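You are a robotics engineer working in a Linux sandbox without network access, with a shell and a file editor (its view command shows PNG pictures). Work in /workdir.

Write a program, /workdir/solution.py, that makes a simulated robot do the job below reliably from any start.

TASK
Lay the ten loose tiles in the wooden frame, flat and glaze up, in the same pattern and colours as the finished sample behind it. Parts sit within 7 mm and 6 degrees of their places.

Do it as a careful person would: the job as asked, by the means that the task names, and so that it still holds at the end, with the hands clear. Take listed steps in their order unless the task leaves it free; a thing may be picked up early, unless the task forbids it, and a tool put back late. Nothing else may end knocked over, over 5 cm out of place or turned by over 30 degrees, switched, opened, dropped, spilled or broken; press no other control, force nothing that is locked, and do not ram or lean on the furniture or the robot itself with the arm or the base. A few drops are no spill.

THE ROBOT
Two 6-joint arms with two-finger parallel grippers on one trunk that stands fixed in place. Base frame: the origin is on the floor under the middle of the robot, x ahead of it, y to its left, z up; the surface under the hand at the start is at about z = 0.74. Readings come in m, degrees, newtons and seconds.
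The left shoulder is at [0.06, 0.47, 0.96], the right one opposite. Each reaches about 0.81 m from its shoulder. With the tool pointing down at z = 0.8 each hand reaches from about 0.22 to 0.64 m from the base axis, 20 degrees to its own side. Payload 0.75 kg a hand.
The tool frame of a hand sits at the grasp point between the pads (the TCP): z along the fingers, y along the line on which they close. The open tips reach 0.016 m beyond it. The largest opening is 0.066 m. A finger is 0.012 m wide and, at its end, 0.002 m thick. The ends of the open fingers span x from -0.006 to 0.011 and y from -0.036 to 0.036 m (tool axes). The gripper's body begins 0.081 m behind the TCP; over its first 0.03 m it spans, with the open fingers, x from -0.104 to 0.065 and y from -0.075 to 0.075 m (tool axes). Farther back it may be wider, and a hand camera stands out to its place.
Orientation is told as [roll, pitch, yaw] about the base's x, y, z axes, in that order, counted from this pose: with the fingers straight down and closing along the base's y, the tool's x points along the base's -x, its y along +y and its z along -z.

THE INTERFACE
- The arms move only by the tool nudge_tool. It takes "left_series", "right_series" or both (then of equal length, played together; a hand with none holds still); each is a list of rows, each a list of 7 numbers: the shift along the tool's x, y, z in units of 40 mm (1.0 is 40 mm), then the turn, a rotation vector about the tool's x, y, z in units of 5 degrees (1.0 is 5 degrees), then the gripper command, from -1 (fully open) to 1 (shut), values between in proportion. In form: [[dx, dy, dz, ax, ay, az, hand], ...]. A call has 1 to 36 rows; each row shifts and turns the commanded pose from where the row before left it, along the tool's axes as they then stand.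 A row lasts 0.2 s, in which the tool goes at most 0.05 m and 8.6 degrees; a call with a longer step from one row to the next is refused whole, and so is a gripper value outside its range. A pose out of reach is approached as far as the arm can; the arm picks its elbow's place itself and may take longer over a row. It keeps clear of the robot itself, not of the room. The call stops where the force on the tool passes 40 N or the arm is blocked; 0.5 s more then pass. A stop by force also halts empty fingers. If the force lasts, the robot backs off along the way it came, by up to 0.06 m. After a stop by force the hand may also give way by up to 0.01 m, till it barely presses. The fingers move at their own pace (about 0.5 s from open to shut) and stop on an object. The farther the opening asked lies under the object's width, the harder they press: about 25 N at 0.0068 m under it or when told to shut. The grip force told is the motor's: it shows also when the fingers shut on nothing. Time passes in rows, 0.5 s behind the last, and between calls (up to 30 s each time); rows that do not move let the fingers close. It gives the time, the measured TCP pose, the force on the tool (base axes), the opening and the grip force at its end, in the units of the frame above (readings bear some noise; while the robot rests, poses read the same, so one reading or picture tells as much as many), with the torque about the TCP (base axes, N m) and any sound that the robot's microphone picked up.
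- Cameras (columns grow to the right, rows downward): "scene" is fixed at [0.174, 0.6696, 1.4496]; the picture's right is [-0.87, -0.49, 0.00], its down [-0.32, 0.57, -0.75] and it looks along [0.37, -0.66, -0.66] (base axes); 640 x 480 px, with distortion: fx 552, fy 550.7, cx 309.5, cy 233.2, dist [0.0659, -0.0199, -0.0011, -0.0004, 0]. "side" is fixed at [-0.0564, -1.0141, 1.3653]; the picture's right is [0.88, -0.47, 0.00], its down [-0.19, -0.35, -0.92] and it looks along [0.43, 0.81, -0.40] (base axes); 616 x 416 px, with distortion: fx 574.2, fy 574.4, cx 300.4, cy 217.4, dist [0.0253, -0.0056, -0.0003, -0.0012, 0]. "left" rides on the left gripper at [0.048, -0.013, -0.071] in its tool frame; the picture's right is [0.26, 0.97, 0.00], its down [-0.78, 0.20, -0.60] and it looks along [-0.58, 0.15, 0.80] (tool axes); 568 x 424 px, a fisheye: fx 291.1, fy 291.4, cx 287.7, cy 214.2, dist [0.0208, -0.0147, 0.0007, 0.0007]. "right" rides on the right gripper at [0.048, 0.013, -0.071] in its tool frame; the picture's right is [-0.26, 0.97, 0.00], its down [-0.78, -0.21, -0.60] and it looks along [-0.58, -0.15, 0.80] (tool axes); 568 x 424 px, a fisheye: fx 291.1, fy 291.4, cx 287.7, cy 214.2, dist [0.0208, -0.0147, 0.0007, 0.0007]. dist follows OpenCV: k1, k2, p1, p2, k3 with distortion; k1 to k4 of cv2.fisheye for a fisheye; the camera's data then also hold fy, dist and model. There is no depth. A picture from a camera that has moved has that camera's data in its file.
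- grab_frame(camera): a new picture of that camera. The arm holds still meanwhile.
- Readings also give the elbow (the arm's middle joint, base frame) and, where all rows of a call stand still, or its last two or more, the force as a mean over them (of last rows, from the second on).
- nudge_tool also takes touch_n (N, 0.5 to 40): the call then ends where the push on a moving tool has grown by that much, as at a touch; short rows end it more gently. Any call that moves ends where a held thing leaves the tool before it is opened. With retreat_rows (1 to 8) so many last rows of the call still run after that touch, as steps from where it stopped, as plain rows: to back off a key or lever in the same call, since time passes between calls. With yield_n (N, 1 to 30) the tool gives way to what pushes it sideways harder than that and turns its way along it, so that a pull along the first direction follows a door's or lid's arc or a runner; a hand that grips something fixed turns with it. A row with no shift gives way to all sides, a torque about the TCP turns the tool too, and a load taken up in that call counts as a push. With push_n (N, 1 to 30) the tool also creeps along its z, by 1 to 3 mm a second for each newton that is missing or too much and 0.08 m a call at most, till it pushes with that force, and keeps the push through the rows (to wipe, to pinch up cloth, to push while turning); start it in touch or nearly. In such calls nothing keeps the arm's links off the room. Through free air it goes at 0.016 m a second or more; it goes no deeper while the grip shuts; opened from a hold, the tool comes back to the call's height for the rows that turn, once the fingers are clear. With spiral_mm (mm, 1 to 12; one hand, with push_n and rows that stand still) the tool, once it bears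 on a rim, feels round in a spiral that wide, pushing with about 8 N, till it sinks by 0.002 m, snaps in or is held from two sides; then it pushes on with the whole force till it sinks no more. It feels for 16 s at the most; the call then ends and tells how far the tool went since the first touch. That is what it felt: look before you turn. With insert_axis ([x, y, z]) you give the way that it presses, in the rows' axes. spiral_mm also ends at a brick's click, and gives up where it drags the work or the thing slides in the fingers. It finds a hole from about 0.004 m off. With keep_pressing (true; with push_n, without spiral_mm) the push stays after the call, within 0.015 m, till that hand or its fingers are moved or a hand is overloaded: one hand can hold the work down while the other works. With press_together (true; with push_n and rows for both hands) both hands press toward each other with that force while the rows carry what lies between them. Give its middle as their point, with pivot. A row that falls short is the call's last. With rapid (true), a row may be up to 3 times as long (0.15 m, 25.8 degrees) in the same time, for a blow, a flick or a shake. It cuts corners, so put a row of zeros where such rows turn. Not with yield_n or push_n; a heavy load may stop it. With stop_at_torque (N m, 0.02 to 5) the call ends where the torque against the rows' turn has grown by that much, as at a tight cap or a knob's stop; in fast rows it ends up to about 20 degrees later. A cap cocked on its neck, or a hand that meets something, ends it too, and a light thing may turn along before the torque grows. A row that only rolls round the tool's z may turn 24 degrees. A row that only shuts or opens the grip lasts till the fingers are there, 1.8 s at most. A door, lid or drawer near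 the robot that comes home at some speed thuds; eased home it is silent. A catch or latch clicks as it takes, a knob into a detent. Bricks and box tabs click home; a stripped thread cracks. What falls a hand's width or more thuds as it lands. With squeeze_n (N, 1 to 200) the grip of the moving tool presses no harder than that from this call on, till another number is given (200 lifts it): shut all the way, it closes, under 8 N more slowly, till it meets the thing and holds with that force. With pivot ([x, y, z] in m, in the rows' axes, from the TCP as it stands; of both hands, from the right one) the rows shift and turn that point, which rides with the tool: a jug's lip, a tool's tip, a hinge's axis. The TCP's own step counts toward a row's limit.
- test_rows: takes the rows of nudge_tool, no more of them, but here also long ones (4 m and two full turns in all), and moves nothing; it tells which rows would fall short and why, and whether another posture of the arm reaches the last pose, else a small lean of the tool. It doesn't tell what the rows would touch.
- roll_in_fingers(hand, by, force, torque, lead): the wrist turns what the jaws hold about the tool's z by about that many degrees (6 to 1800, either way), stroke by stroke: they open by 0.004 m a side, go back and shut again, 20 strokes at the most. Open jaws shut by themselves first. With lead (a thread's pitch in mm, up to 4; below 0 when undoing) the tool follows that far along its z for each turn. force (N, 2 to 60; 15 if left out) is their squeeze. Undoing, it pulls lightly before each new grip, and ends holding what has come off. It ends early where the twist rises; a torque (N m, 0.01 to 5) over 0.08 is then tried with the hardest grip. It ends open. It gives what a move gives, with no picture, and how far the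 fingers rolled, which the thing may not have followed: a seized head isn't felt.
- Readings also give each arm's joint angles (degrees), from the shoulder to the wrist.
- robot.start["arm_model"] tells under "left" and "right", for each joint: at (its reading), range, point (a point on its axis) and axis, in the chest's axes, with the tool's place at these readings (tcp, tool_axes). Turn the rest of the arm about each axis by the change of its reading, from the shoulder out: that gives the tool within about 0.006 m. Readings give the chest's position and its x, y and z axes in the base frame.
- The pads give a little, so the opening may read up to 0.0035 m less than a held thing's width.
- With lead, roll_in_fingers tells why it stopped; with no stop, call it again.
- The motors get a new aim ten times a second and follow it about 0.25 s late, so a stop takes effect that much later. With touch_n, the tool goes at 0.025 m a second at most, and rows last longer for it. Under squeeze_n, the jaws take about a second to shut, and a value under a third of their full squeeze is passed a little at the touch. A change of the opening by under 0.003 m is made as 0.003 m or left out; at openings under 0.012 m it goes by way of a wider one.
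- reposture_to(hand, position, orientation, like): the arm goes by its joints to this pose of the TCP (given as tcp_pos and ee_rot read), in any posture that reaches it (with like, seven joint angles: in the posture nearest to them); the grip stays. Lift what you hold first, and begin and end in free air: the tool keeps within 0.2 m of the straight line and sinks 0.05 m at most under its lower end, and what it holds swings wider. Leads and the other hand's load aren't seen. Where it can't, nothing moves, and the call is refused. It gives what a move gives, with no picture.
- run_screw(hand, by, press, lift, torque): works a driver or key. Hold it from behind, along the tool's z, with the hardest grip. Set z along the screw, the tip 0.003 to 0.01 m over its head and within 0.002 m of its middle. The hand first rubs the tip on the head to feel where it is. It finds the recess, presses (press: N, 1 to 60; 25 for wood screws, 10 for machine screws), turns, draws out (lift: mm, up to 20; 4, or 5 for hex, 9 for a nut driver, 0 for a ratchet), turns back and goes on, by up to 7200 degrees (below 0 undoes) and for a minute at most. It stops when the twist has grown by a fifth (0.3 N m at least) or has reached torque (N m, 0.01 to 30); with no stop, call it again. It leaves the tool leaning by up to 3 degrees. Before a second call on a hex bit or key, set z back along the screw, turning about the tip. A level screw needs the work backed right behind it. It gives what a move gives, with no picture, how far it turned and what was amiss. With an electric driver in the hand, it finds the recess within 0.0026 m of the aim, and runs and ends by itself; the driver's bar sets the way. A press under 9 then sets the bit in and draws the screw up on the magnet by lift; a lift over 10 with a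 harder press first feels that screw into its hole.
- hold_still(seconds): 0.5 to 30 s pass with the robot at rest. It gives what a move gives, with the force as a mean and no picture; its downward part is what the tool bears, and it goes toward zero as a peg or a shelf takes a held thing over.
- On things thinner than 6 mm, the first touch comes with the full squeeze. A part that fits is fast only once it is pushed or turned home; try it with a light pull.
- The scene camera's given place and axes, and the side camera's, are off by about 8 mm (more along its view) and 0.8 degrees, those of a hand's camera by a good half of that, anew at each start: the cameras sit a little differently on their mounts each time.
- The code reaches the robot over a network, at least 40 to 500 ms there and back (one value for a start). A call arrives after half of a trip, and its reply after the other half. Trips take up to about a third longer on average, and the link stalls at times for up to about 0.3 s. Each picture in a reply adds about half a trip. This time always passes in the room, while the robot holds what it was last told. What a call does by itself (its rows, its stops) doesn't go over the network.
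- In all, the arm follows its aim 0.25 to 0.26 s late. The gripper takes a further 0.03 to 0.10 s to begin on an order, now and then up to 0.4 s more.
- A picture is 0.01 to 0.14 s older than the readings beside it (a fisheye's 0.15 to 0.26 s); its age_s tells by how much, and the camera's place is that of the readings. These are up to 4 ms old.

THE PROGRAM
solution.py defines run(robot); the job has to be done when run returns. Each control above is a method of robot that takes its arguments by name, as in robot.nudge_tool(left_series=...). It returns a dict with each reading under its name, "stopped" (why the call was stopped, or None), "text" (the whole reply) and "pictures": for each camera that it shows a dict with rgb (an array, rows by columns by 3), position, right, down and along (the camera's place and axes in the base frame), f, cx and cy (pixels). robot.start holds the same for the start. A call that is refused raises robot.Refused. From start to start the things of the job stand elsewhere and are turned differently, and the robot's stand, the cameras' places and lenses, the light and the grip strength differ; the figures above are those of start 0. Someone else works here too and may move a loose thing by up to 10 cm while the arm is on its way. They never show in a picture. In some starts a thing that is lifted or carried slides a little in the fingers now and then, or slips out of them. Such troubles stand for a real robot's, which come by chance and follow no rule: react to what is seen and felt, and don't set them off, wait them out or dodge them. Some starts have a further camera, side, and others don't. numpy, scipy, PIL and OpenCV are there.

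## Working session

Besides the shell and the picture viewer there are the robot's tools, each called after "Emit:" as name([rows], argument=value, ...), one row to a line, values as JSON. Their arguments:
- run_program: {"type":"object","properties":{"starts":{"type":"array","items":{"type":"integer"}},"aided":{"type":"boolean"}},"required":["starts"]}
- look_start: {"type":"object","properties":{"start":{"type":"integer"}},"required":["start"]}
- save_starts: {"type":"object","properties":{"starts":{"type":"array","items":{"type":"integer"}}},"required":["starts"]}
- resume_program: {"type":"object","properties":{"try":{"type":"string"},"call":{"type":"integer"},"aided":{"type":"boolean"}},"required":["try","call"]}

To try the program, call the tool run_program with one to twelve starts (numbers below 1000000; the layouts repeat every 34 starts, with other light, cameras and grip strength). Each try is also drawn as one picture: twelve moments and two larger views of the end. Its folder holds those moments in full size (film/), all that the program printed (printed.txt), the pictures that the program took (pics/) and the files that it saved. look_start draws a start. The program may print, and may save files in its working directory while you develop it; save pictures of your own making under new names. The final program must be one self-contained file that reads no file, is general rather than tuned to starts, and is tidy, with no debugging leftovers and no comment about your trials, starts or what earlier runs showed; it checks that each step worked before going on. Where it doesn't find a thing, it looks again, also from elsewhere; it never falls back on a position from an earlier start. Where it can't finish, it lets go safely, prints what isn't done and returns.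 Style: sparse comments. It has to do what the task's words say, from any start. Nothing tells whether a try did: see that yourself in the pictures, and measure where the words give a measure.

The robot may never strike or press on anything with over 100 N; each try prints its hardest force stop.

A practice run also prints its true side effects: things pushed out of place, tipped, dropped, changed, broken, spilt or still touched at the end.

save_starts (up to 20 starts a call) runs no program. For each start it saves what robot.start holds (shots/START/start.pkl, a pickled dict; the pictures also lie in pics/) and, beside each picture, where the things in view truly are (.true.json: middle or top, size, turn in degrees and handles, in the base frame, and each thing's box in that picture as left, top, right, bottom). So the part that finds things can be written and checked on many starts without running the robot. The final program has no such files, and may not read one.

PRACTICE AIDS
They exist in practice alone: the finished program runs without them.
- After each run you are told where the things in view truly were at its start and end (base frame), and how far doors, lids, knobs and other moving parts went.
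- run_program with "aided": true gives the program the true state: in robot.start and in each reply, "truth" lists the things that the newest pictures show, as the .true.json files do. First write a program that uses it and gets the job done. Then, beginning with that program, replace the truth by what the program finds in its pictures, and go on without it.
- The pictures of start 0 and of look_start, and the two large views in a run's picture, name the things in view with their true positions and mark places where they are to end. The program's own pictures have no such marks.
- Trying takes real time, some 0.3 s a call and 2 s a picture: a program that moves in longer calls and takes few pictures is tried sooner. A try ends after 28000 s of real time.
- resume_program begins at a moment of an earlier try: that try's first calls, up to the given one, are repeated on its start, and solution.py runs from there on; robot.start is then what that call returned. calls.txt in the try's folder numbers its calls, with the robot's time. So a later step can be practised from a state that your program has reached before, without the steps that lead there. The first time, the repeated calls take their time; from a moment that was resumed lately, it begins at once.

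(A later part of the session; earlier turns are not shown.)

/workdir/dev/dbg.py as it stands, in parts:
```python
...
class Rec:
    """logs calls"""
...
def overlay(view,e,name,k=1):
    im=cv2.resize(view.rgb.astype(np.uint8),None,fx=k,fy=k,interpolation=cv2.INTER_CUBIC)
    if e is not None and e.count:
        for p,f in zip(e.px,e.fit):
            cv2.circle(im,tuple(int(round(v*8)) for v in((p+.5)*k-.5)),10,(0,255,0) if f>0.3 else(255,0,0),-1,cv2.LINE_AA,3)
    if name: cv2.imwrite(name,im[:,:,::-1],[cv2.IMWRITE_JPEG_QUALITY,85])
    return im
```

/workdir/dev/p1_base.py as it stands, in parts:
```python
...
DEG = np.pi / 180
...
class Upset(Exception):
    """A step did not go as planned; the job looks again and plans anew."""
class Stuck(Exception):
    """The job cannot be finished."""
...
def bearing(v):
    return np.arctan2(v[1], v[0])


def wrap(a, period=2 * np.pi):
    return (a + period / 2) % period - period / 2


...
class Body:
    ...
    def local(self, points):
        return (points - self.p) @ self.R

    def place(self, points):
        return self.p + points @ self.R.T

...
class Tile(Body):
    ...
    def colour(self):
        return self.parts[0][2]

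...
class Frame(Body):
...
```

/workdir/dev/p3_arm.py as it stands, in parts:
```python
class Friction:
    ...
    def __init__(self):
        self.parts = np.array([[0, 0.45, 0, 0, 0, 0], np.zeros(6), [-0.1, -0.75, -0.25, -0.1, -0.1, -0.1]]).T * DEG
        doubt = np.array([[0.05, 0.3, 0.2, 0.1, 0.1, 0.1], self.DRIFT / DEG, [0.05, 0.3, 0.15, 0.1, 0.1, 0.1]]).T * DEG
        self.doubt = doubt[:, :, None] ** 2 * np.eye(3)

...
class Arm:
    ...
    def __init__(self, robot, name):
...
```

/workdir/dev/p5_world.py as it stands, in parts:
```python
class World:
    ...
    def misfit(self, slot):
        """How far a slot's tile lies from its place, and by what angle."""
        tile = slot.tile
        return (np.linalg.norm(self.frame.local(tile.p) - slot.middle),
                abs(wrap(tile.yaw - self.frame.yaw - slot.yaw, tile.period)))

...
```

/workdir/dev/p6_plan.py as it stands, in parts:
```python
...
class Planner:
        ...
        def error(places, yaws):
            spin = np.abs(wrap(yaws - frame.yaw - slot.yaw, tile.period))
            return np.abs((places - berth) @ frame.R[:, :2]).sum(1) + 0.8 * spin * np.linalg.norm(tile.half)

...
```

```bash
cd /workdir/dev && cat p7_job.py dbg.py lib.py t_plan.py build.sh
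```

```text
class Job:
    def __init__(self, robot):
        self.robot = robot
        self.arms = [Arm(robot, name) for name in ("left", "right")]
        self.cameras = [name for name in ("scene", "side") if name in robot.start["pictures"]]
        self.arm = self.world = self.plan = self.held = self.hold = None
        self.stirred = []

    def picture(self, camera):
        return View(self.robot.grab_frame(camera=camera)["pictures"][camera])

    def glance(self, camera):
        """Look through a fixed camera."""
        view, world = self.picture(camera), self.world
        align(view, world.bodies, world.bodies, {view: full_root(0.014, DEG)}, ((30, 100), (6, 10), (3, 1)))
        return view if world.observe(view, full_root(0.003, 0.2 * DEG), []) else None

    def look(self, *watched, wide=False):
        """Look through the working hand's camera and bring the arm's model and the world up to date."""
        arm, world, tile = self.arm, self.world, self.held
        view = self.picture(arm.name)
        if tile and arm.gap < WIDTH - 0.01:
            self.let_slip()
            raise Upset("the tile slipped out")
        if wide:
            steady = [body for body in world.bodies if body is not tile]
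            edges = align(view, steady, steady, {view: arm.sight(view)}, ((70, 300), (16, 30), (4, 1)))
            if edges and edges.fit.mean() > 0.3:
                arm.learn(edges.moved[view])
        root, held = arm.sight(view), None
        if tile:
            p, R, _ = arm.pose()
            tile.p, tile.R, tile.carrier = p + R @ self.hold[0], R @ self.hold[1], view
            axes = tile.R @ about_z(np.pi / 2 * (abs(self.hold[1][1, 0]) > 0.7))
            held = tile, np.kron(np.eye(2), axes) * [0.004, 0.001, 0.003, 1.5 * DEG, 5 * DEG, 1.5 * DEG]
            align(view, world.bodies, [tile], dict([held]), ((40, 80), (10, 10)))
        for other in self.stirred:
            world.refit(view, other)
        near = [body for body in world.bodies if any(np.linalg.norm(body.p - other.p) < 0.2 for other in self.stirred)]
        edges = world.observe(view, root, world.bodies if wide else [*watched, *near], held)
        self.stirred = []
        if edges:
            arm.learn(edges.moved[view], edges.narrow[view])
            if tile:
                (p, R, _), (eye, axes) = arm.pose(), arm.camera()
                Q = axes @ view.R.T
                self.hold = R.T @ (eye + Q @ (tile.p - view.p) - p), R.T @ Q @ tile.R
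        else:
            arm.sight(view)
        world.review(view)
        for body in watched:
            if body.found and (body.shown < 3 or body.fit < 0.3) and not world.refit(view, body):
                body.found = False
        if not all(body.found for body in (world.frame, *watched)):
            raise Upset("something has moved")
        return view if edges else None

    def let_slip(self):
        tile, self.held = self.held, None
        tile.p, tile.found, tile.carrier = self.arm.tip * LEVEL + UP * FLOOR_Z, False, None

    def travel(self, tip, R, opening=None):
        """Rise, cross high enough over everything and come down to a pose."""
        arm, path = self.arm, None
        boxes = self.world.boxes(self.held) if self.world else []
        points = hand_points(OPEN, 0.005)
        if self.held:
            points = np.vstack([points, self.hold[0] + self.held.corners @ self.hold[1].T])
        if opening is not None and arm.tip[2] < CARRY_Z - 0.012:
            self.rise()
        arm.grip = arm.grip if opening is None else opening
        for height in (CARRY_Z, 0.825, 0.86, 0.91):
            over = np.r_[tip[:2], max(tip[2], height)]
            if path and not arm.postures(over, R):
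                break
            up = arm.line(arm.tip + UP * max(height - arm.tip[2], 0), 0.012)
            across = arm.route(over, R, up[-1])
            path = up + up[-1:] + across + (across[-1:] + arm.route(tip, R, across[-1], 0.015) if over[2] > tip[2] else [])
            if min(clearance(p + points @ Q.T, boxes) for p, Q, _ in map(arm.pose, across)) > 0.009:
                break
        arm.follow(path)

    def rise(self, back=np.zeros(3)):
        """Back off and lift the hand straight up to carrying height."""
        arm = self.arm
        tip = arm.tip + back
        up = arm.line(tip) if back.any() else []
        arm.follow(up + [arm.approach(np.r_[tip[:2], z], arm.pose()[1], arm.q, [0, 1, 2])
                         for z in np.linspace(tip[2], max(CARRY_Z, tip[2]), 5)[1:]])

    def settle(self, point, R, offset=np.zeros(3), slack=0.001, free=True):
        """Bring a point that rides with the hand to a place: with the wrist if need be, then finely without it."""
        arm = self.arm
        p, Q, _ = arm.pose()
        twist = turn_of(R @ Q.T)
        if free and (abs(twist[2]) > DEG or np.linalg.norm(twist) > 2.5 * DEG or np.linalg.norm(point - Q @ offset - p) > 0.015):
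            arm.follow(arm.route(point - R @ offset + UP * 0.004, R, arm.q, 0.01))
        for _ in range(2):
            p, Q, _ = arm.pose()
            if np.linalg.norm(point - Q @ offset - p) > slack:
                arm.follow(arm.line(point - Q @ offset), free)

    def park(self):
        if self.arm:
            self.travel(np.array([0.25, 0.45 * self.arm.side, 0.98]), TOOL_DOWN, None if self.held else OPEN)
            self.arm = None

    def use(self, arm):
        if arm is not self.arm:
            self.park()
            self.arm = arm

    def visit(self, arm, spot, height, azimuth, lean):
        """Hold the open hand over a spot, or as near to it as the arm reaches."""
        self.use(arm)
        tip, R = np.r_[spot[:2], height], leaning(-arm.side * azimuth * DEG, lean * DEG)
        while arm.spare(tip, R) < 0.02:
            tip = tip + 0.01 * heading(bearing(arm.shoulder - tip))
        self.travel(tip, R, None if self.held else OPEN)

    def find_frame(self):
        """Find the frame through a fixed camera, or else through a hand's; all else is placed relative to it."""
        ahead = np.array([0.55, 0, 0])
        for camera in self.cameras + self.arms:
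            if camera in self.arms:
                self.visit(camera, ahead - [0.12, 0, 0], 0.95, 30, 20)
                view = self.picture(camera.name)
            else:
                view = self.picture(camera)
            frame = frame_in(view, ahead, 0.3)
            if frame and frame.fit > 0.4:
                align(view, [frame], [frame], {view: full_root(0.008, 0.8 * DEG), frame: flat_root(0.03, 3 * DEG)}, ((4, 1), (3, 1)))
                self.world = World(frame)
                return self.world.discover(view, [BOARD_Z + THICK])
        raise Stuck("the frame was not found")

    def take_stock(self, view):
        if view:
            self.world.discover(view, [BOARD_Z + THICK])
            self.world.study(view)

    def survey(self):
        """Calibrate both arms on the kit, find all tiles and read the sample."""
        world = self.world
        for arm in self.arms:
            tips = []
            for x, y, *stance in ((-0.09, 0.26, 0.92, 0, 0), (-0.07, 0.09, 0.88, 20, 30), (-0.06, 0.22, 0.84, 90, 35)):
                self.visit(arm, world.frame.p + [x, y * arm.side, 0], *stance)
                view = self.look(wide=True)
                self.take_stock(view)
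                tips.append(seen_tip(view or self.picture(arm.name), arm))
            arm.learn_tip(np.median(tips, axis=0))
        more = itertools.product(((0.9, -30, 10), (0.86, 50, 25), (0.95, 0, -10)), (0.34, 0.18), self.arms)
        for camera in [*self.cameras, *more, None]:
            reading = world.pattern()
            if reading and reading[1] == 0 and len(world.readings) > 1:
                break
            if camera in self.cameras:
                self.park()
                self.take_stock(self.glance(camera))
            elif camera:
                stance, y, arm = camera
                self.visit(arm, world.frame.p + [-0.06, y * arm.side, 0], *stance)
                self.take_stock(self.look(wide=True))
        if not reading or reading[1] > 1:
            raise Stuck("the tiles and the sample could not be matched")
        world.tiles = world.bodies[1:]
        self.plan = Planner(world, self.arms, reading[0])

    def search(self, lost):
        """Look for a lost thing round its last place, then from elsewhere."""
        world = self.world
        near, far = sorted(self.arms, key=lambda arm: np.linalg.norm(arm.shoulder - lost.p))
        near, far = (self.arm, self.arm) if self.held else (near, far)
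        looks = [(near, lost.p - [0.03, 0, 0], 0.9, 0, 5), (near, lost.p + [0, 0.05 * near.side, 0], 0.88, 70, 15),
                 (far, lost.p - [0.05, 0, 0], 0.92, 40, 20)]
        looks += [(arm, world.frame.p + [-0.08, y * arm.side, 0], 0.93, azimuth, 5)
                  for azimuth in (0, 45) for arm in (near, far) for y in (0.1, 0.3)]
        for stance in looks:
            self.visit(*stance)
            if lost is world.frame:
                view = self.picture(self.arm.name)
                self.arm.sight(view)
                world.refind_frame(view)
            elif view := self.look():
                world.discover(view, np.array([BOARD_Z, FLOOR_Z - 0.005, FLOOR_Z, FLOOR_Z + 0.008]) + THICK)
            if lost.found:
                return
        raise Stuck("the frame was lost" if lost is world.frame else "a %s tile was lost" % lost.colour)

    def hover(self, arm, tile, tip, R, opening):
        """Go over the place of a grasp or push and check that the tile is still as planned for."""
        before = tile.place(tile.corners)
        self.use(arm)
        self.travel(np.r_[tip[:2], max(CARRY_Z, tip[2] + 0.025)], R, opening)
        self.look(tile)
        if np.abs(tile.place(tile.corners) - before).max() > 0.005:
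            raise Upset("the tile lies otherwise than thought")

    def pick(self, grasp):
        arm, tile = grasp.arm, grasp.tile
        self.hover(arm, tile, tile.place(grasp.point), tile.R @ grasp.axes, grasp.opening)
        tip, R = tile.place(grasp.point), tile.R @ grasp.axes
        self.settle(tip + UP * 0.011, R, slack=0.0015)
        self.stirred = [tile]
        for _ in range(3):
            self.settle(tip, R, slack=0.0012, free=False)
            self.look(tile)
            tip, miss = tile.place(grasp.point), tile.place(grasp.point) - arm.tip
            if np.linalg.norm(miss) > 0.009:
                raise Upset("the fingers are not round the tile")
            if abs(miss[2]) < 0.0015 and np.linalg.norm(miss) < 0.003:
                break
        arm.fingers(0)
        if not WIDTH - 0.005 < arm.gap < WIDTH + 0.004:
            self.stirred = [tile]
            arm.fingers(grasp.opening)
            raise Upset("the grasp failed")
        p, R, _ = arm.pose()
        self.held, self.hold = tile, (R.T @ (tile.p - p) * [1, 0, 1], R.T @ tile.R)
        tile.carrier = None
        self.rise()
        self.look()

    def release_height(self, landing):
        """How far over its landing a tile has to be let go for the opening fingers to clear everything."""
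        points = np.vstack([hand_points(WIDTH), hand_points(RELEASE)]) - self.hold[0]
        lifts = np.arange(0.002, 0.03, 0.0005)
        clear = clearance(landing.place + lifts[:, None, None] * UP + points @ landing.R.T, self.world.boxes(self.held)) > 0.0016
        return lifts[clear].min(initial=lifts[-1])

    def set_down(self, slot):
        arm, tile, plan = self.arm, self.held, self.plan

        def aim():
            landing = plan.landing(arm, tile, self.hold, plan.spots(slot), arm.pose()[1], 0.0015)
            if landing.cost == np.inf:
                raise Stuck("there is no place to set a tile down")
            return landing

        def miss(landing):
            p, R, _ = arm.pose()
            offsets = self.hold[0] + tile.corners @ self.hold[1].T
            return np.abs((p + offsets @ R.T - landing.place - (offsets - self.hold[0]) @ landing.R.T)[:, :2]).max()

        landing = aim()
        self.travel((landing.place - landing.R @ self.hold[0]) * LEVEL + UP * CARRY_Z, landing.R)
        self.look()
        landing = aim()
        for hovering in (True, False):
            for _ in range(3):
                if miss(landing) > (0.03 if hovering else 0.004):
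                    raise Upset("the tile is not over its place")
                lift = self.release_height(landing)
                lift = max(lift + 0.004, THICK + 0.0035) if hovering else lift
                self.settle(landing.place + UP * lift, landing.R, self.hold[0], 0.0008, hovering)
                self.look()
                landing = aim()
                if miss(landing) < 0.0014:
                    break
        p, R, _ = arm.pose()
        tile.p, tile.R = p + R @ self.hold[0], R @ self.hold[1]
        self.world.lay(tile)
        self.held, self.stirred = None, [tile]
        arm.fingers(RELEASE)
        self.rise()
        self.look(tile)

    def push(self, push):
        arm, tile, frame = push.arm, push.tile, self.world.frame

        def start():
            return tile.place(push.contact - push.way * push.standoff) - push.nose

        self.hover(arm, tile, start(), push.axes, 0)
        self.settle(start() + UP * 0.01, push.axes, slack=0.0015)
        self.settle(start(), push.axes, free=False)
        self.look(tile)
        if arm.tip[2] > start()[2] + 0.003:
            self.stirred = [tile]
            raise Upset("the fingers did not get down beside the tile")
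        way, touch = tile.R @ push.way, tile.place(push.contact)
        end = touch + way * max((frame.place(push.end) - touch) @ way, 0) - push.nose
        self.stirred = [tile]
        arm.follow(arm.line(end, 0.004), False)
        if (end - arm.tip) @ way > 0.0012:
            arm.follow(arm.line(end, 0.004), False)
        self.rise(-way * 0.003)
        self.look(tile)

    def recover(self):
        """Get the hand up and clear after an upset, and see how things stand."""
        arm = self.arm
        if self.held and arm.gap < WIDTH - 0.01:
            self.let_slip()
        self.rise()
        if arm.adrift:
            arm.anchor()
        if self.world.frame.found:
            self.look()

    def advance(self, slot):
        self.plan.arm = self.arm
        for margin in (0.003, 0.0015, 0.0):
            move = self.plan.next_move(slot, margin)
            if move:
                return self.push(move) if isinstance(move, Push) else self.pick(move)
            if self.world.seated(slot, *LOOSE):
                slot.done = True
                return
        raise Stuck("there is no way to move %s" % slot)

    def inspect(self):
        """Look the finished work over with both hands."""
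        world = self.world
        for arm in sorted(self.arms, key=lambda arm: arm is not self.arm):
            self.visit(arm, world.frame.p + [-0.04, 0.05 * arm.side, 0], 0.87, 45, 25)
            self.stirred = list(world.tiles)
            self.look()

    def open_slots(self):
        for slot in self.plan.slots:
            slot.done = self.world.seated(slot, *(LOOSE if slot.done or slot.tries > 5 else TIGHT)) and slot.tile is not self.held
        return [slot for slot in self.plan.slots if not slot.done]

    def lay_tiles(self):
        world, inspected, upset = self.world, False, False
        for _ in range(200):
            try:
                if upset:
                    upset = False
                    self.recover()
                slots = self.open_slots()
                lost = [body for body in (world.frame, *world.tiles) if not body.found]
                if lost and (lost[0] is world.frame or not self.held):
                    self.search(lost[0])
                elif self.held:
                    self.set_down(next(slot for slot in slots if slot.tile is self.held))
                elif slots:
                    slot = min(slots, key=lambda slot: np.abs(world.frame.local(slot.tile.p)).max() > FRAME_OUT + 0.01)
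                    if slot.tries > 24:
                        raise Stuck("%s would not go in" % slot)
                    inspected = False
                    self.advance(slot)
                elif inspected:
                    return
                else:
                    self.inspect()
                    inspected = True
            except (Upset, self.robot.Refused):
                upset = True
        raise Stuck("the tiles would not stay in place")

    def withdraw(self):
        """Set down anything held where the hand is and take the hand away."""
        if self.held:
            arm = self.arm
            middle = arm.tip + arm.pose()[1] @ self.hold[0]
            drop = self.world.support(self.held) - 0.003
            arm.follow(arm.line(arm.tip - UP * np.clip(drop, 0, middle[2] - BOARD_Z)), False)
            arm.fingers(RELEASE)
            self.held = None
        self.park()

    def run(self):
        for arm in self.arms:
            self.arm = arm
            self.park()
        self.find_frame()
        self.survey()
        self.lay_tiles()


def run(robot):
    job = Job(robot)
    try:
        job.run()
        print("All tiles are laid.")
    except (Stuck, Upset, robot.Refused) as trouble:
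        left = [str(slot) for slot in job.open_slots()] if job.plan else ["all tiles"]
        print("Stopped, as %s. Not laid: %s." % (trouble, "; ".join(left) or "none"))
    job.withdraw()
import numpy as np, cv2, pickle
class Rec:
    """logs calls"""
    def __init__(s,robot): s._r=robot; s.start=robot.start; s.Refused=robot.Refused; s.truth=robot.start.get('truth'); s.f=open('log.txt','w'); s.n=0; s.clock=0
    def __getattr__(s,k):
        if k.startswith('__'): raise AttributeError(k)
        fn=getattr(s._r,k)
        def call(**a):
            r=fn(**a); s.n+=1
            if r.get('truth'): s.truth=r['truth']
            if r.get('clock'): s.clock=r['clock']
            if r.get('stopped'): s.log('STOP',r['stopped'])
            for l in r.get('text','').split('\n'):
                if 'sound' in l.lower() or 'heard' in l.lower(): s.log('SOUND',l)
            return r
        return call
    def __getstate__(s): return {}
    def log(s,*a):
        print('[%d %.0fs]'%(s.n,s.clock),*[np.round(x.astype(float),1 if np.abs(x).max()>30 else 2).tolist() if isinstance(x,np.ndarray) else (round(float(x),2) if isinstance(x,(float,np.floating)) else x) for x in a],file=s.f,flush=True)
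def overlay(view,e,name,k=1):
    im=cv2.resize(view.rgb.astype(np.uint8),None,fx=k,fy=k,interpolation=cv2.INTER_CUBIC)
    if e is not None and e.count:
        for p,f in zip(e.px,e.fit):
            cv2.circle(im,tuple(int(round(v*8)) for v in((p+.5)*k-.5)),10,(0,255,0) if f>0.3 else(255,0,0),-1,cv2.LINE_AA,3)
    if name: cv2.imwrite(name,im[:,:,::-1],[cv2.IMWRITE_JPEG_QUALITY,85])
    return im
import pickle,json,time,os,sys
for f in('p1_base.py','p2_vision.py','p3_arm.py','p4_find.py','p5_world.py','p6_plan.py','p7_job.py'):
    if os.path.exists('/workdir/dev/'+f): exec(compile(open('/workdir/dev/'+f).read(),f,'exec'))
from dbg import overlay
np.set_printoptions(precision=2,suppress=True,linewidth=200)
COLS=['green','blue','white','white','green','white','green','yellow','blue','yellow']
def load(s): return pickle.load(open('/workdir/shots/%d/start.pkl'%s,'rb'))
def true_world(s):
    best=None
    for c in('scene','side','left','right'):
        f='/workdir/shots/%d/pics/000_%s.true.json'%(s,c)
        if not os.path.exists(f): continue
        T=json.load(open(f))['things']; t=[x for x in T if x['name'] in('oblong tile','square tile')]; fr=[x for x in T if x['name']=='wooden frame']
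        if len(t)==10 and fr: return [Tile(x['centre'],x['yaw']*DEG,c,1+(x['size'][0]>0.07)) for x,c in zip(t,COLS)],Frame(fr[0]['centre'],0)
    return None
from lib import *
import copy
PAT='YWBYWWGGWGGWGGBW'; HU=np.eye(4)[['WYGB'.index(k) for k in PAT]]
rng=np.random.default_rng(1)
def trial(s,shift=(0,0),verbose=True):
    st=load(s)
    class Rb: start=st
    arms=[Arm(Rb,h) for h in('left','right')]
    tiles,frame=true_world(s)
    for b in tiles+[frame]: b.p[:2]+=shift
    w=World(frame); w.tiles=tiles
    job=Job(Rb); job.world=w; job.plan=plan=Planner(w,arms,best_pattern(HU,np.zeros((2,16)),tiles)); out=[]
    def shove(t,c,d,L,depth=0):
        for _ in range(int(L/0.0005)):
            r=t.R@(c*LEVEL); g=0.5*t.half@t.half; I=g+r@r; t.p=t.p+0.0005*(g*d+r*(r@d))/I; t.R=about_z(0.0005*np.cross(r,d)[2]/I)@t.R
            relax(t)
    def relax(t0):
        for it in range(6):
            hit=False
            for t in [x for x in tiles if x.carrier is frame]:
                P=t.place(t.rim)
                for o in [x for x in tiles if x is not t and x.carrier is frame]+[frame]:
                    q=o.local(P)[:,:2]
                    if o is frame: pen=np.abs(q)-FRAME_IN; i,k=np.unravel_index(pen.argmax(),pen.shape); n=-np.sign(q[i,k])*o.R[:,k]; d=pen[i,k]
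                    else:
                        pen=o.half[:2]-np.abs(q); i=pen.min(1).argmax(); k=pen[i].argmin(); n=np.sign(q[i,k])*o.R[:,k]; d=pen[i,k]
                    if d>2e-5:
                        hit=True
                        for b,sg in([(t,1)] if o is frame else[(t,.5),(o,-.5)]):
                            r=(P[i]-b.p)*LEVEL; g=0.5*b.half@b.half; m=np.cross(r,n)[2]; f=sg*d/(1+m*m/g); b.p=b.p+f*n; b.R=about_z(f*m/g)@b.R
            if not hit: break
    for it in range(60):
        slots=job.open_slots()
        if not slots: break
        slot=slots[0]
        for margin in(0.003,0.0015,0):
            m=plan.next_move(slot,margin)
            if m or w.seated(slot,*LOOSE): break
        if m is None:
            if w.seated(slot,*LOOSE): slot.done=True; out.append('accept'); continue
            out.append('STUCK '+str(slot)); break
        plan.arm=m.arm; t=m.tile; nm=m.arm.name[0].upper()+':'+t.colour[0]
        if isinstance(m,Grasp):
            hold=-m.point@m.axes,m.axes.T; b,room=plan.berth(slot); l=plan.landing(m.arm,t,hold,plan.spots(slot),t.R@m.axes,0.0015)
            t.p=l.place+rng.normal(size=3)*0.0005; t.R=about_z(rng.normal()*0.4*DEG)@l.R@hold[1]; w.lay(t); relax(t)
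            out.append('\n  %s%d%d lean%d back%d az%d short%d room%.1f'%(nm,*slot.spots[0],np.arccos(-l.R[2,2])/DEG,np.linalg.norm(m.point[:2])*1e3,bearing(l.R[:,2])/DEG,np.linalg.norm(l.place-b)*1e3,room*1e3))
        else:
            L=np.linalg.norm(frame.place(m.end)-t.place(m.contact)); d=t.R@m.way
            shove(t,m.contact+np.cross(UP,m.way)*rng.normal()*0.0015,d,L+rng.normal()*0.001); w.lay(t)
            out.append('[%s%s push%d@%d az%d lean%d]'%(nm,'' if t is slot.tile else'*',L*1e3,bearing(d)/DEG,bearing(m.axes[:,2])/DEG,np.arccos(-m.axes[2,2])/DEG))
    mis=np.array([w.misfit(x) for x in plan.slots])*[1e3,1/DEG]
    print(s,shift,'moves',it,'max',mis.max(0),*(out if verbose else[o for o in out if 'STUCK' in o]))
if __name__=='__main__':
    for s in sys.argv[1:]:
        t0=time.time(); trial(int(s)); print(time.time()-t0)
#!/bin/bash
cd /workdir/dev; python3 - "$@" <<'PY'
import sys
open('/workdir/solution.py','w').write('\n\n\n'.join(open(f).read().strip('\n') for f in sys.argv[1:])+'\n')
PY
```

```bash
cd /workdir/dev && head -30 e3.py; ls /workdir /workdir/runs; ls /workdir/runs/009*/ | head -30; cat /workdir/shots/0/pics/000_scene.true.json | head -c 1500
```

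```text
import sys; sys.path.insert(0,'/workdir/dev')
from dbg import Rec, overlay
import json,pickle
def run(robot):
    robot=Rec(robot); L=robot.log
    arms={h:Arm(robot,h) for h in('left','right')}
    T=json.load(open('/workdir/shots/0/pics/000_scene.true.json'))['things']
    cols=['green','blue','white','white','green','white','green','yellow','blue','yellow']
    tiles=[Tile(x['centre'],x['yaw']*DEG,c,1+(x['size'][0]>0.07)) for x,c in zip(T,cols)]
    frame=Frame([0.545,0.01],0); frame.root=flat_root(0.0005,0.2*DEG)
    bodies=tiles+[frame]; traces=[]
    def truth(t):
        c=[x for x in robot.truth if x['name'] in(('oblong tile','square tile') if t is not frame else('wooden frame',))]
        if not c: return None
        x=min(c,key=lambda x:np.linalg.norm(np.array(x['centre'])-t.p)); return x['centre'],x['yaw'],x['tilt']
    def look(arm,held=None,loose=(),wide=False):
        view=View(robot.grab_frame(camera=arm.name)['pictures'][arm.name])
        p0,R0=arm.camera()
        def aim():
            view.p,view.R=arm.camera(); root=np.linalg.cholesky(arm.doubt)
            if held: p,R,_=arm.pose(); held.p,held.R=p+R@held.rel[0],R@held.rel[1]
            return root,np.c_[arm.camera_slope()@root,full_root(0.0003,0.08*DEG)]
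        if wide:
            root,vr=aim(); e=align(view,bodies,bodies,{view:vr},((60,200),(14,20),(4,1))); arm.error=arm.error+root@e.moved[view][:15]
        root,vr=aim()
        for t in loose:
            align(view,bodies,[t],{t:flat_root(0.01,8*DEG)},((40,60),(10,10),(4,1))); t.root=flat_root(0.003,2*DEG)
        if held:
            axes=held.R if abs(held.R[:,1]@arm.pose()[1][:,1])>0.7 else held.R@about_z(np.pi/2)
            held.root=np.kron(np.eye(2),axes)*[0.004,0.001,0.003,1.5*DEG,4*DEG,1.5*DEG]
/workdir:
dev
pics
runs
shots
solution.py
start0
view

/workdir/runs:
002_start1
004_start0
005_start0
005_start1
005_start8
006_start0
007_start0
008_start0
009_start0
calls.txt
film
film.png
pics
printed.txt
solution.py
{"time_s": 0.0, "things": [{"name": "oblong tile", "centre": [0.465, 0.245, 0.757], "size": [0.102, 0.05, 0.01], "yaw": -87.0, "tilt": 0, "foot_top_z": [0.752, 0.762], "box": [250, 312, 310, 376]}, {"name": "square tile", "centre": [0.5, 0.36, 0.757], "size": [0.05, 0.05, 0.01], "yaw": -85.0, "tilt": 0, "foot_top_z": [0.752, 0.762], "box": [192, 371, 241, 416]}, {"name": "oblong tile", "centre": [0.55, -0.225, 0.757], "size": [0.102, 0.05, 0.01], "yaw": -92.0, "tilt": 0, "foot_top_z": [0.752, 0.762], "box": [340, 151, 382, 186]}, {"name": "oblong tile", "centre": [0.635, 0.245, 0.757], "size": [0.102, 0.05, 0.01], "yaw": -93.0, "tilt": 0, "foot_top_z": [0.752, 0.762], "box": [158, 276, 224, 332]}, {"name": "oblong tile", "centre": [0.635, -0.225, 0.757], "size": [0.102, 0.05, 0.01], "yaw": -88.0, "tilt": 0, "foot_top_z": [0.752, 0.762], "box": [305, 142, 346, 174]}, {"name": "oblong tile", "centre": [0.465, -0.225, 0.757], "size": [0.102, 0.05, 0.01], "yaw": -86.0, "tilt": 0, "foot_top_z": [0.752, 0.762], "box": [379, 162, 418, 198]}, {"name": "oblong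 tile", "centre": [0.563, 0.227, 0.757], "size": [0.102, 0.05, 0.01], "yaw": -85.0, "tilt": 0, "foot_top_z": [0.752, 0.762], "box": [204, 284, 263, 341]}, {"name": "square tile", "centre": [0.61, 0.362, 0.757], "size": [0.05, 0.05, 0.01], "yaw": 53.0, "tilt": 0, "foot_top_z": [0.752, 0.762], "box": [134, 342, 177, 384]}, {"name": "square tile", "centre": [0.595, -0.34, 0.757], "size": [0.05, 0.05, 0.01], "yaw": -87.0, "tilt": 0, 
```

```bash
cd /workdir/dev && cat > h1.py <<'EOF'
import sys, time, traceback, pickle
sys.path.insert(0, '/workdir/dev')
from dbg import Rec, overlay
_run = run
def run(robot):
    robot = Rec(robot); L = robot.log; S = {'n': 0, 'job': None}
    def name(t): return 'frame' if isinstance(t, Frame) else '%s%d' % (t.colour[0].upper(), t.cells) + ('#%d' % S['job'].world.tiles.index(t) if t in S['job'].world.tiles else '')
    def loc(t):
        w = S['job'].world
        s = '%s(%.1f,%.1f,%.1f y%.1f t%.1f%s fit%.2f/%d)' % (name(t), *(w.frame.local(t.p) * 1e3), (t.yaw - w.frame.yaw) / DEG, t.tilt / DEG, '' if t.flat else ' PROP', t.fit, t.shown)
        if not t.found: s += 'LOST'
        T = robot.truth or []
        fr = [x for x in T if x['name'] == 'wooden frame']
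        if fr: S['fr'] = fr[0]
        c = [x for x in T if x['name'] == ('oblong tile' if getattr(t, 'cells', 0) == 2 else 'square tile')]
        if c and 'fr' in S and t is not w.frame:
            F = Frame(S['fr']['centre'], wrap(S['fr']['yaw'] * DEG, np.pi / 2))
            x = min(c, key=lambda x: np.linalg.norm(F.local(np.array(x['centre'])) - w.frame.local(t.p)))
            d = (F.local(np.array(x['centre'])) - w.frame.local(t.p)) * 1e3
            s += ' true+(%.1f,%.1f,%.1f y%.1f t%.0f)' % (*d, wrap(x['yaw'] * DEG - F.yaw - t.yaw + w.frame.yaw, t.period) / DEG, x['tilt'])
        return s
    def wrapm(cls, k, before=None, after=None):
        f = getattr(cls, k)
        def g(self, *a, **kw):
            if before: before(self, *a, **kw)
            r = None
            try:
                r = f(self, *a, **kw); return r
            finally:
                if after: after(self, r, *a, **kw)
        setattr(cls, k, g)
    wrapm(Job, '__init__', after=lambda j, r, *a: S.update(job=j))
    def obs(w, e, view, *a, **k):
        S['n'] += 1; S['e'] = e
        overlay(view, e, 'v%03d.jpg' % robot.n)
    wrapm(World, 'observe', after=obs)
    def looked(j, r, *watched, **k):
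        e = S.get('e')
        L('  look', j.arm.name[0], 'fit %.2f' % e.fit.mean() if e else 'NOFIT', 'tip', np.round(j.world.frame.local(j.arm.tip) * 1e3, 1), *[loc(t) for t in ([j.held] if j.held else []) + list(watched)])
    wrapm(Job, 'look', after=looked)
    def mv(j, m):
        R = m.axes if isinstance(m, Push) else m.tile.R @ m.axes
        L('PUSH' if isinstance(m, Push) else 'PICK', m.arm.name, loc(m.tile), 'az%d lean%d' % (bearing(R[:, 2]) / DEG, np.arccos(-R[2, 2]) / DEG), 'cost', m.cost,
          *(['dir%d len%.1f' % (bearing(m.tile.R @ m.way) / DEG, np.linalg.norm(j.world.frame.place(m.end) - m.tile.place(m.contact)) * 1e3), 'at', m.contact * 1e3] if isinstance(m, Push) else ['pt', m.point * 1e3, 'open', m.opening * 1e3]))
    wrapm(Job, 'pick', before=mv); wrapm(Job, 'push', before=mv)
    wrapm(Job, 'set_down', before=lambda j, s: L('SET', str(s), 'slot', s.middle * 1e3, 'hold', j.hold[0] * 1e3, 'gap', j.arm.gap * 1e3), after=lambda j, r, s: L('  misfit', np.array(j.world.misfit(s)) * [1e3, 1 / DEG]))
    wrapm(Job, 'release_height', after=lambda j, r, l: L('  landing', np.round(j.world.frame.local(l.place) * 1e3, 1), 'lift', r * 1e3, 'cost', l.cost))
    wrapm(Job, 'search', before=lambda j, t: L('SEARCH', loc(t)), after=lambda j, r, t: L('  ->', loc(t)))
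    wrapm(Job, 'recover', before=lambda j: L('RECOVER'))
    wrapm(Job, 'inspect', after=lambda j, r: L('INSPECTED', *['\n   %s %s' % (np.round(np.array(j.world.misfit(s)) * [1e3, 1 / DEG], 1), loc(s.tile)) for s in j.plan.slots]))
    def surveyed(j, r):
        L('SURVEY', 'frame', j.world.frame.p * 1e3, j.world.frame.yaw / DEG, 'readings', len(j.world.readings), *['\n   ' + loc(t) + str(np.round(t.hues, 2)) for t in j.world.tiles])
        for a in j.arms: L(a.name, 'err', a.error[:6] / DEG, a.error[6:9] * 1e3, a.error[9:12] / DEG, a.error[12:] * 1e3)
        if j.plan: L(*['\n   %s <- %s' % (s, name(s.tile)) for s in j.plan.slots])
    wrapm(Job, 'survey', after=surveyed)
    wrapm(Job, 'take_stock', after=lambda j, r, v: L('  stock', len(j.world.bodies) - 1, 'readings', len(j.world.readings)))
    def snap(j, slot):
        r, arms = j.robot, [a.robot for a in j.arms]
        with open('s%03d.pkl' % robot.n, 'wb') as f:
            d = lambda b: dict(p=b.p, R=b.R, flat=b.flat, found=b.found, cells=getattr(b, 'cells', 0), colour=b.parts[0][2])
            pickle.dump(dict(frame=d(j.world.frame), board=d(j.world.board), tiles=[d(t) for t in j.world.tiles], arm=j.arm and j.arm.name, slot=j.plan.slots.index(slot),
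                             slots=[dict(cells=[a * 4 + b for a, b in s.spots], colour=s.colour, tile=j.world.tiles.index(s.tile), done=s.done, tries=s.tries, widened=s.widened) for s in j.plan.slots],
                             arms={a.name: dict(error=a.error, q=a.q) for a in j.arms}), f)
    wrapm(Job, 'advance', before=snap)
    Upset.__init__ = lambda s, *a: (Exception.__init__(s, *a), L('UPSET', *a))[0]
    Stuck.__init__ = lambda s, *a: (Exception.__init__(s, *a), L('STUCK', *a))[0]
    t0 = time.process_time()
    try:
        _run(robot)
    except Exception:
        L(traceback.format_exc()); print(traceback.format_exc()[-600:])
    L('END cpu', time.process_time() - t0)
    print('calls', robot.n, 'clock', robot.clock)
EOF
cat > b.sh <<'EOF'
#!/bin/bash
/workdir/dev/build.sh p1_base.py p2_vision.py p3_arm.py p4_find.py p5_world.py p6_plan.py p7_job.py "$@"; python3 -m py_compile /workdir/solution.py
EOF
chmod +x b.sh; ./b.sh h1.py
```

```text
(no output)
```

Emit:
run_program(starts=[0], aided=true)

```text
start 0: the program ran to its end; ended at 1071 s after 739 calls; force stops 1, the hardest at 57 N; side effects: none; picture: runs/010_start0/film.png
truly, at the start (base frame, m): oblong tile middle [0.465, 0.245, 0.757], turned -87.0 degrees; square tile middle [0.5, 0.36, 0.757], turned -85.0 degrees; oblong tile middle [0.55, -0.225, 0.757], turned -92.0 degrees; oblong tile middle [0.635, 0.245, 0.757], turned -93.0 degrees; oblong tile middle [0.635, -0.225, 0.757], turned -88.0 degrees; oblong tile middle [0.465, -0.225, 0.757], turned -86.0 degrees; oblong tile middle [0.563, 0.227, 0.757], turned -85.0 degrees; square tile middle [0.61, 0.362, 0.757], turned 53.0 degrees; square tile middle [0.595, -0.34, 0.757], turned -87.0 degrees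; square tile middle [0.495, -0.317, 0.757], turned 95.0 degrees; wooden frame middle [0.545, 0.01, 0.761], turned -90.0 degrees; tile kit board middle [0.555, 0.01, 0.746], turned -90.0 degrees
truly, at the end (base frame, m): oblong tile middle [0.47, 0.063, 0.769], turned -90.0 degrees; square tile middle [0.47, -0.015, 0.769], turned -90.0 degrees; oblong tile middle [0.599, 0.039, 0.769], turned 0.0 degrees; oblong tile middle [0.549, 0.09, 0.769], turned 0.0 degrees; oblong tile middle [0.575, -0.038, 0.769], turned -90.0 degrees; oblong tile middle [0.498, -0.068, 0.769], turned 0.0 degrees; oblong tile middle [0.524, 0.014, 0.769], turned -90.0 degrees; square tile middle [0.625, 0.09, 0.769], turned 90.0 degrees; square tile middle [0.625, -0.016, 0.769], turned -90.0 degrees; square tile middle [0.625, -0.067, 0.769], turned 90.0 degrees
Stopped, as there is no way to move the white tile at row 1, column 2. Not laid: the white tile at row 1, column 2.
calls 739 clock 1071.2
```

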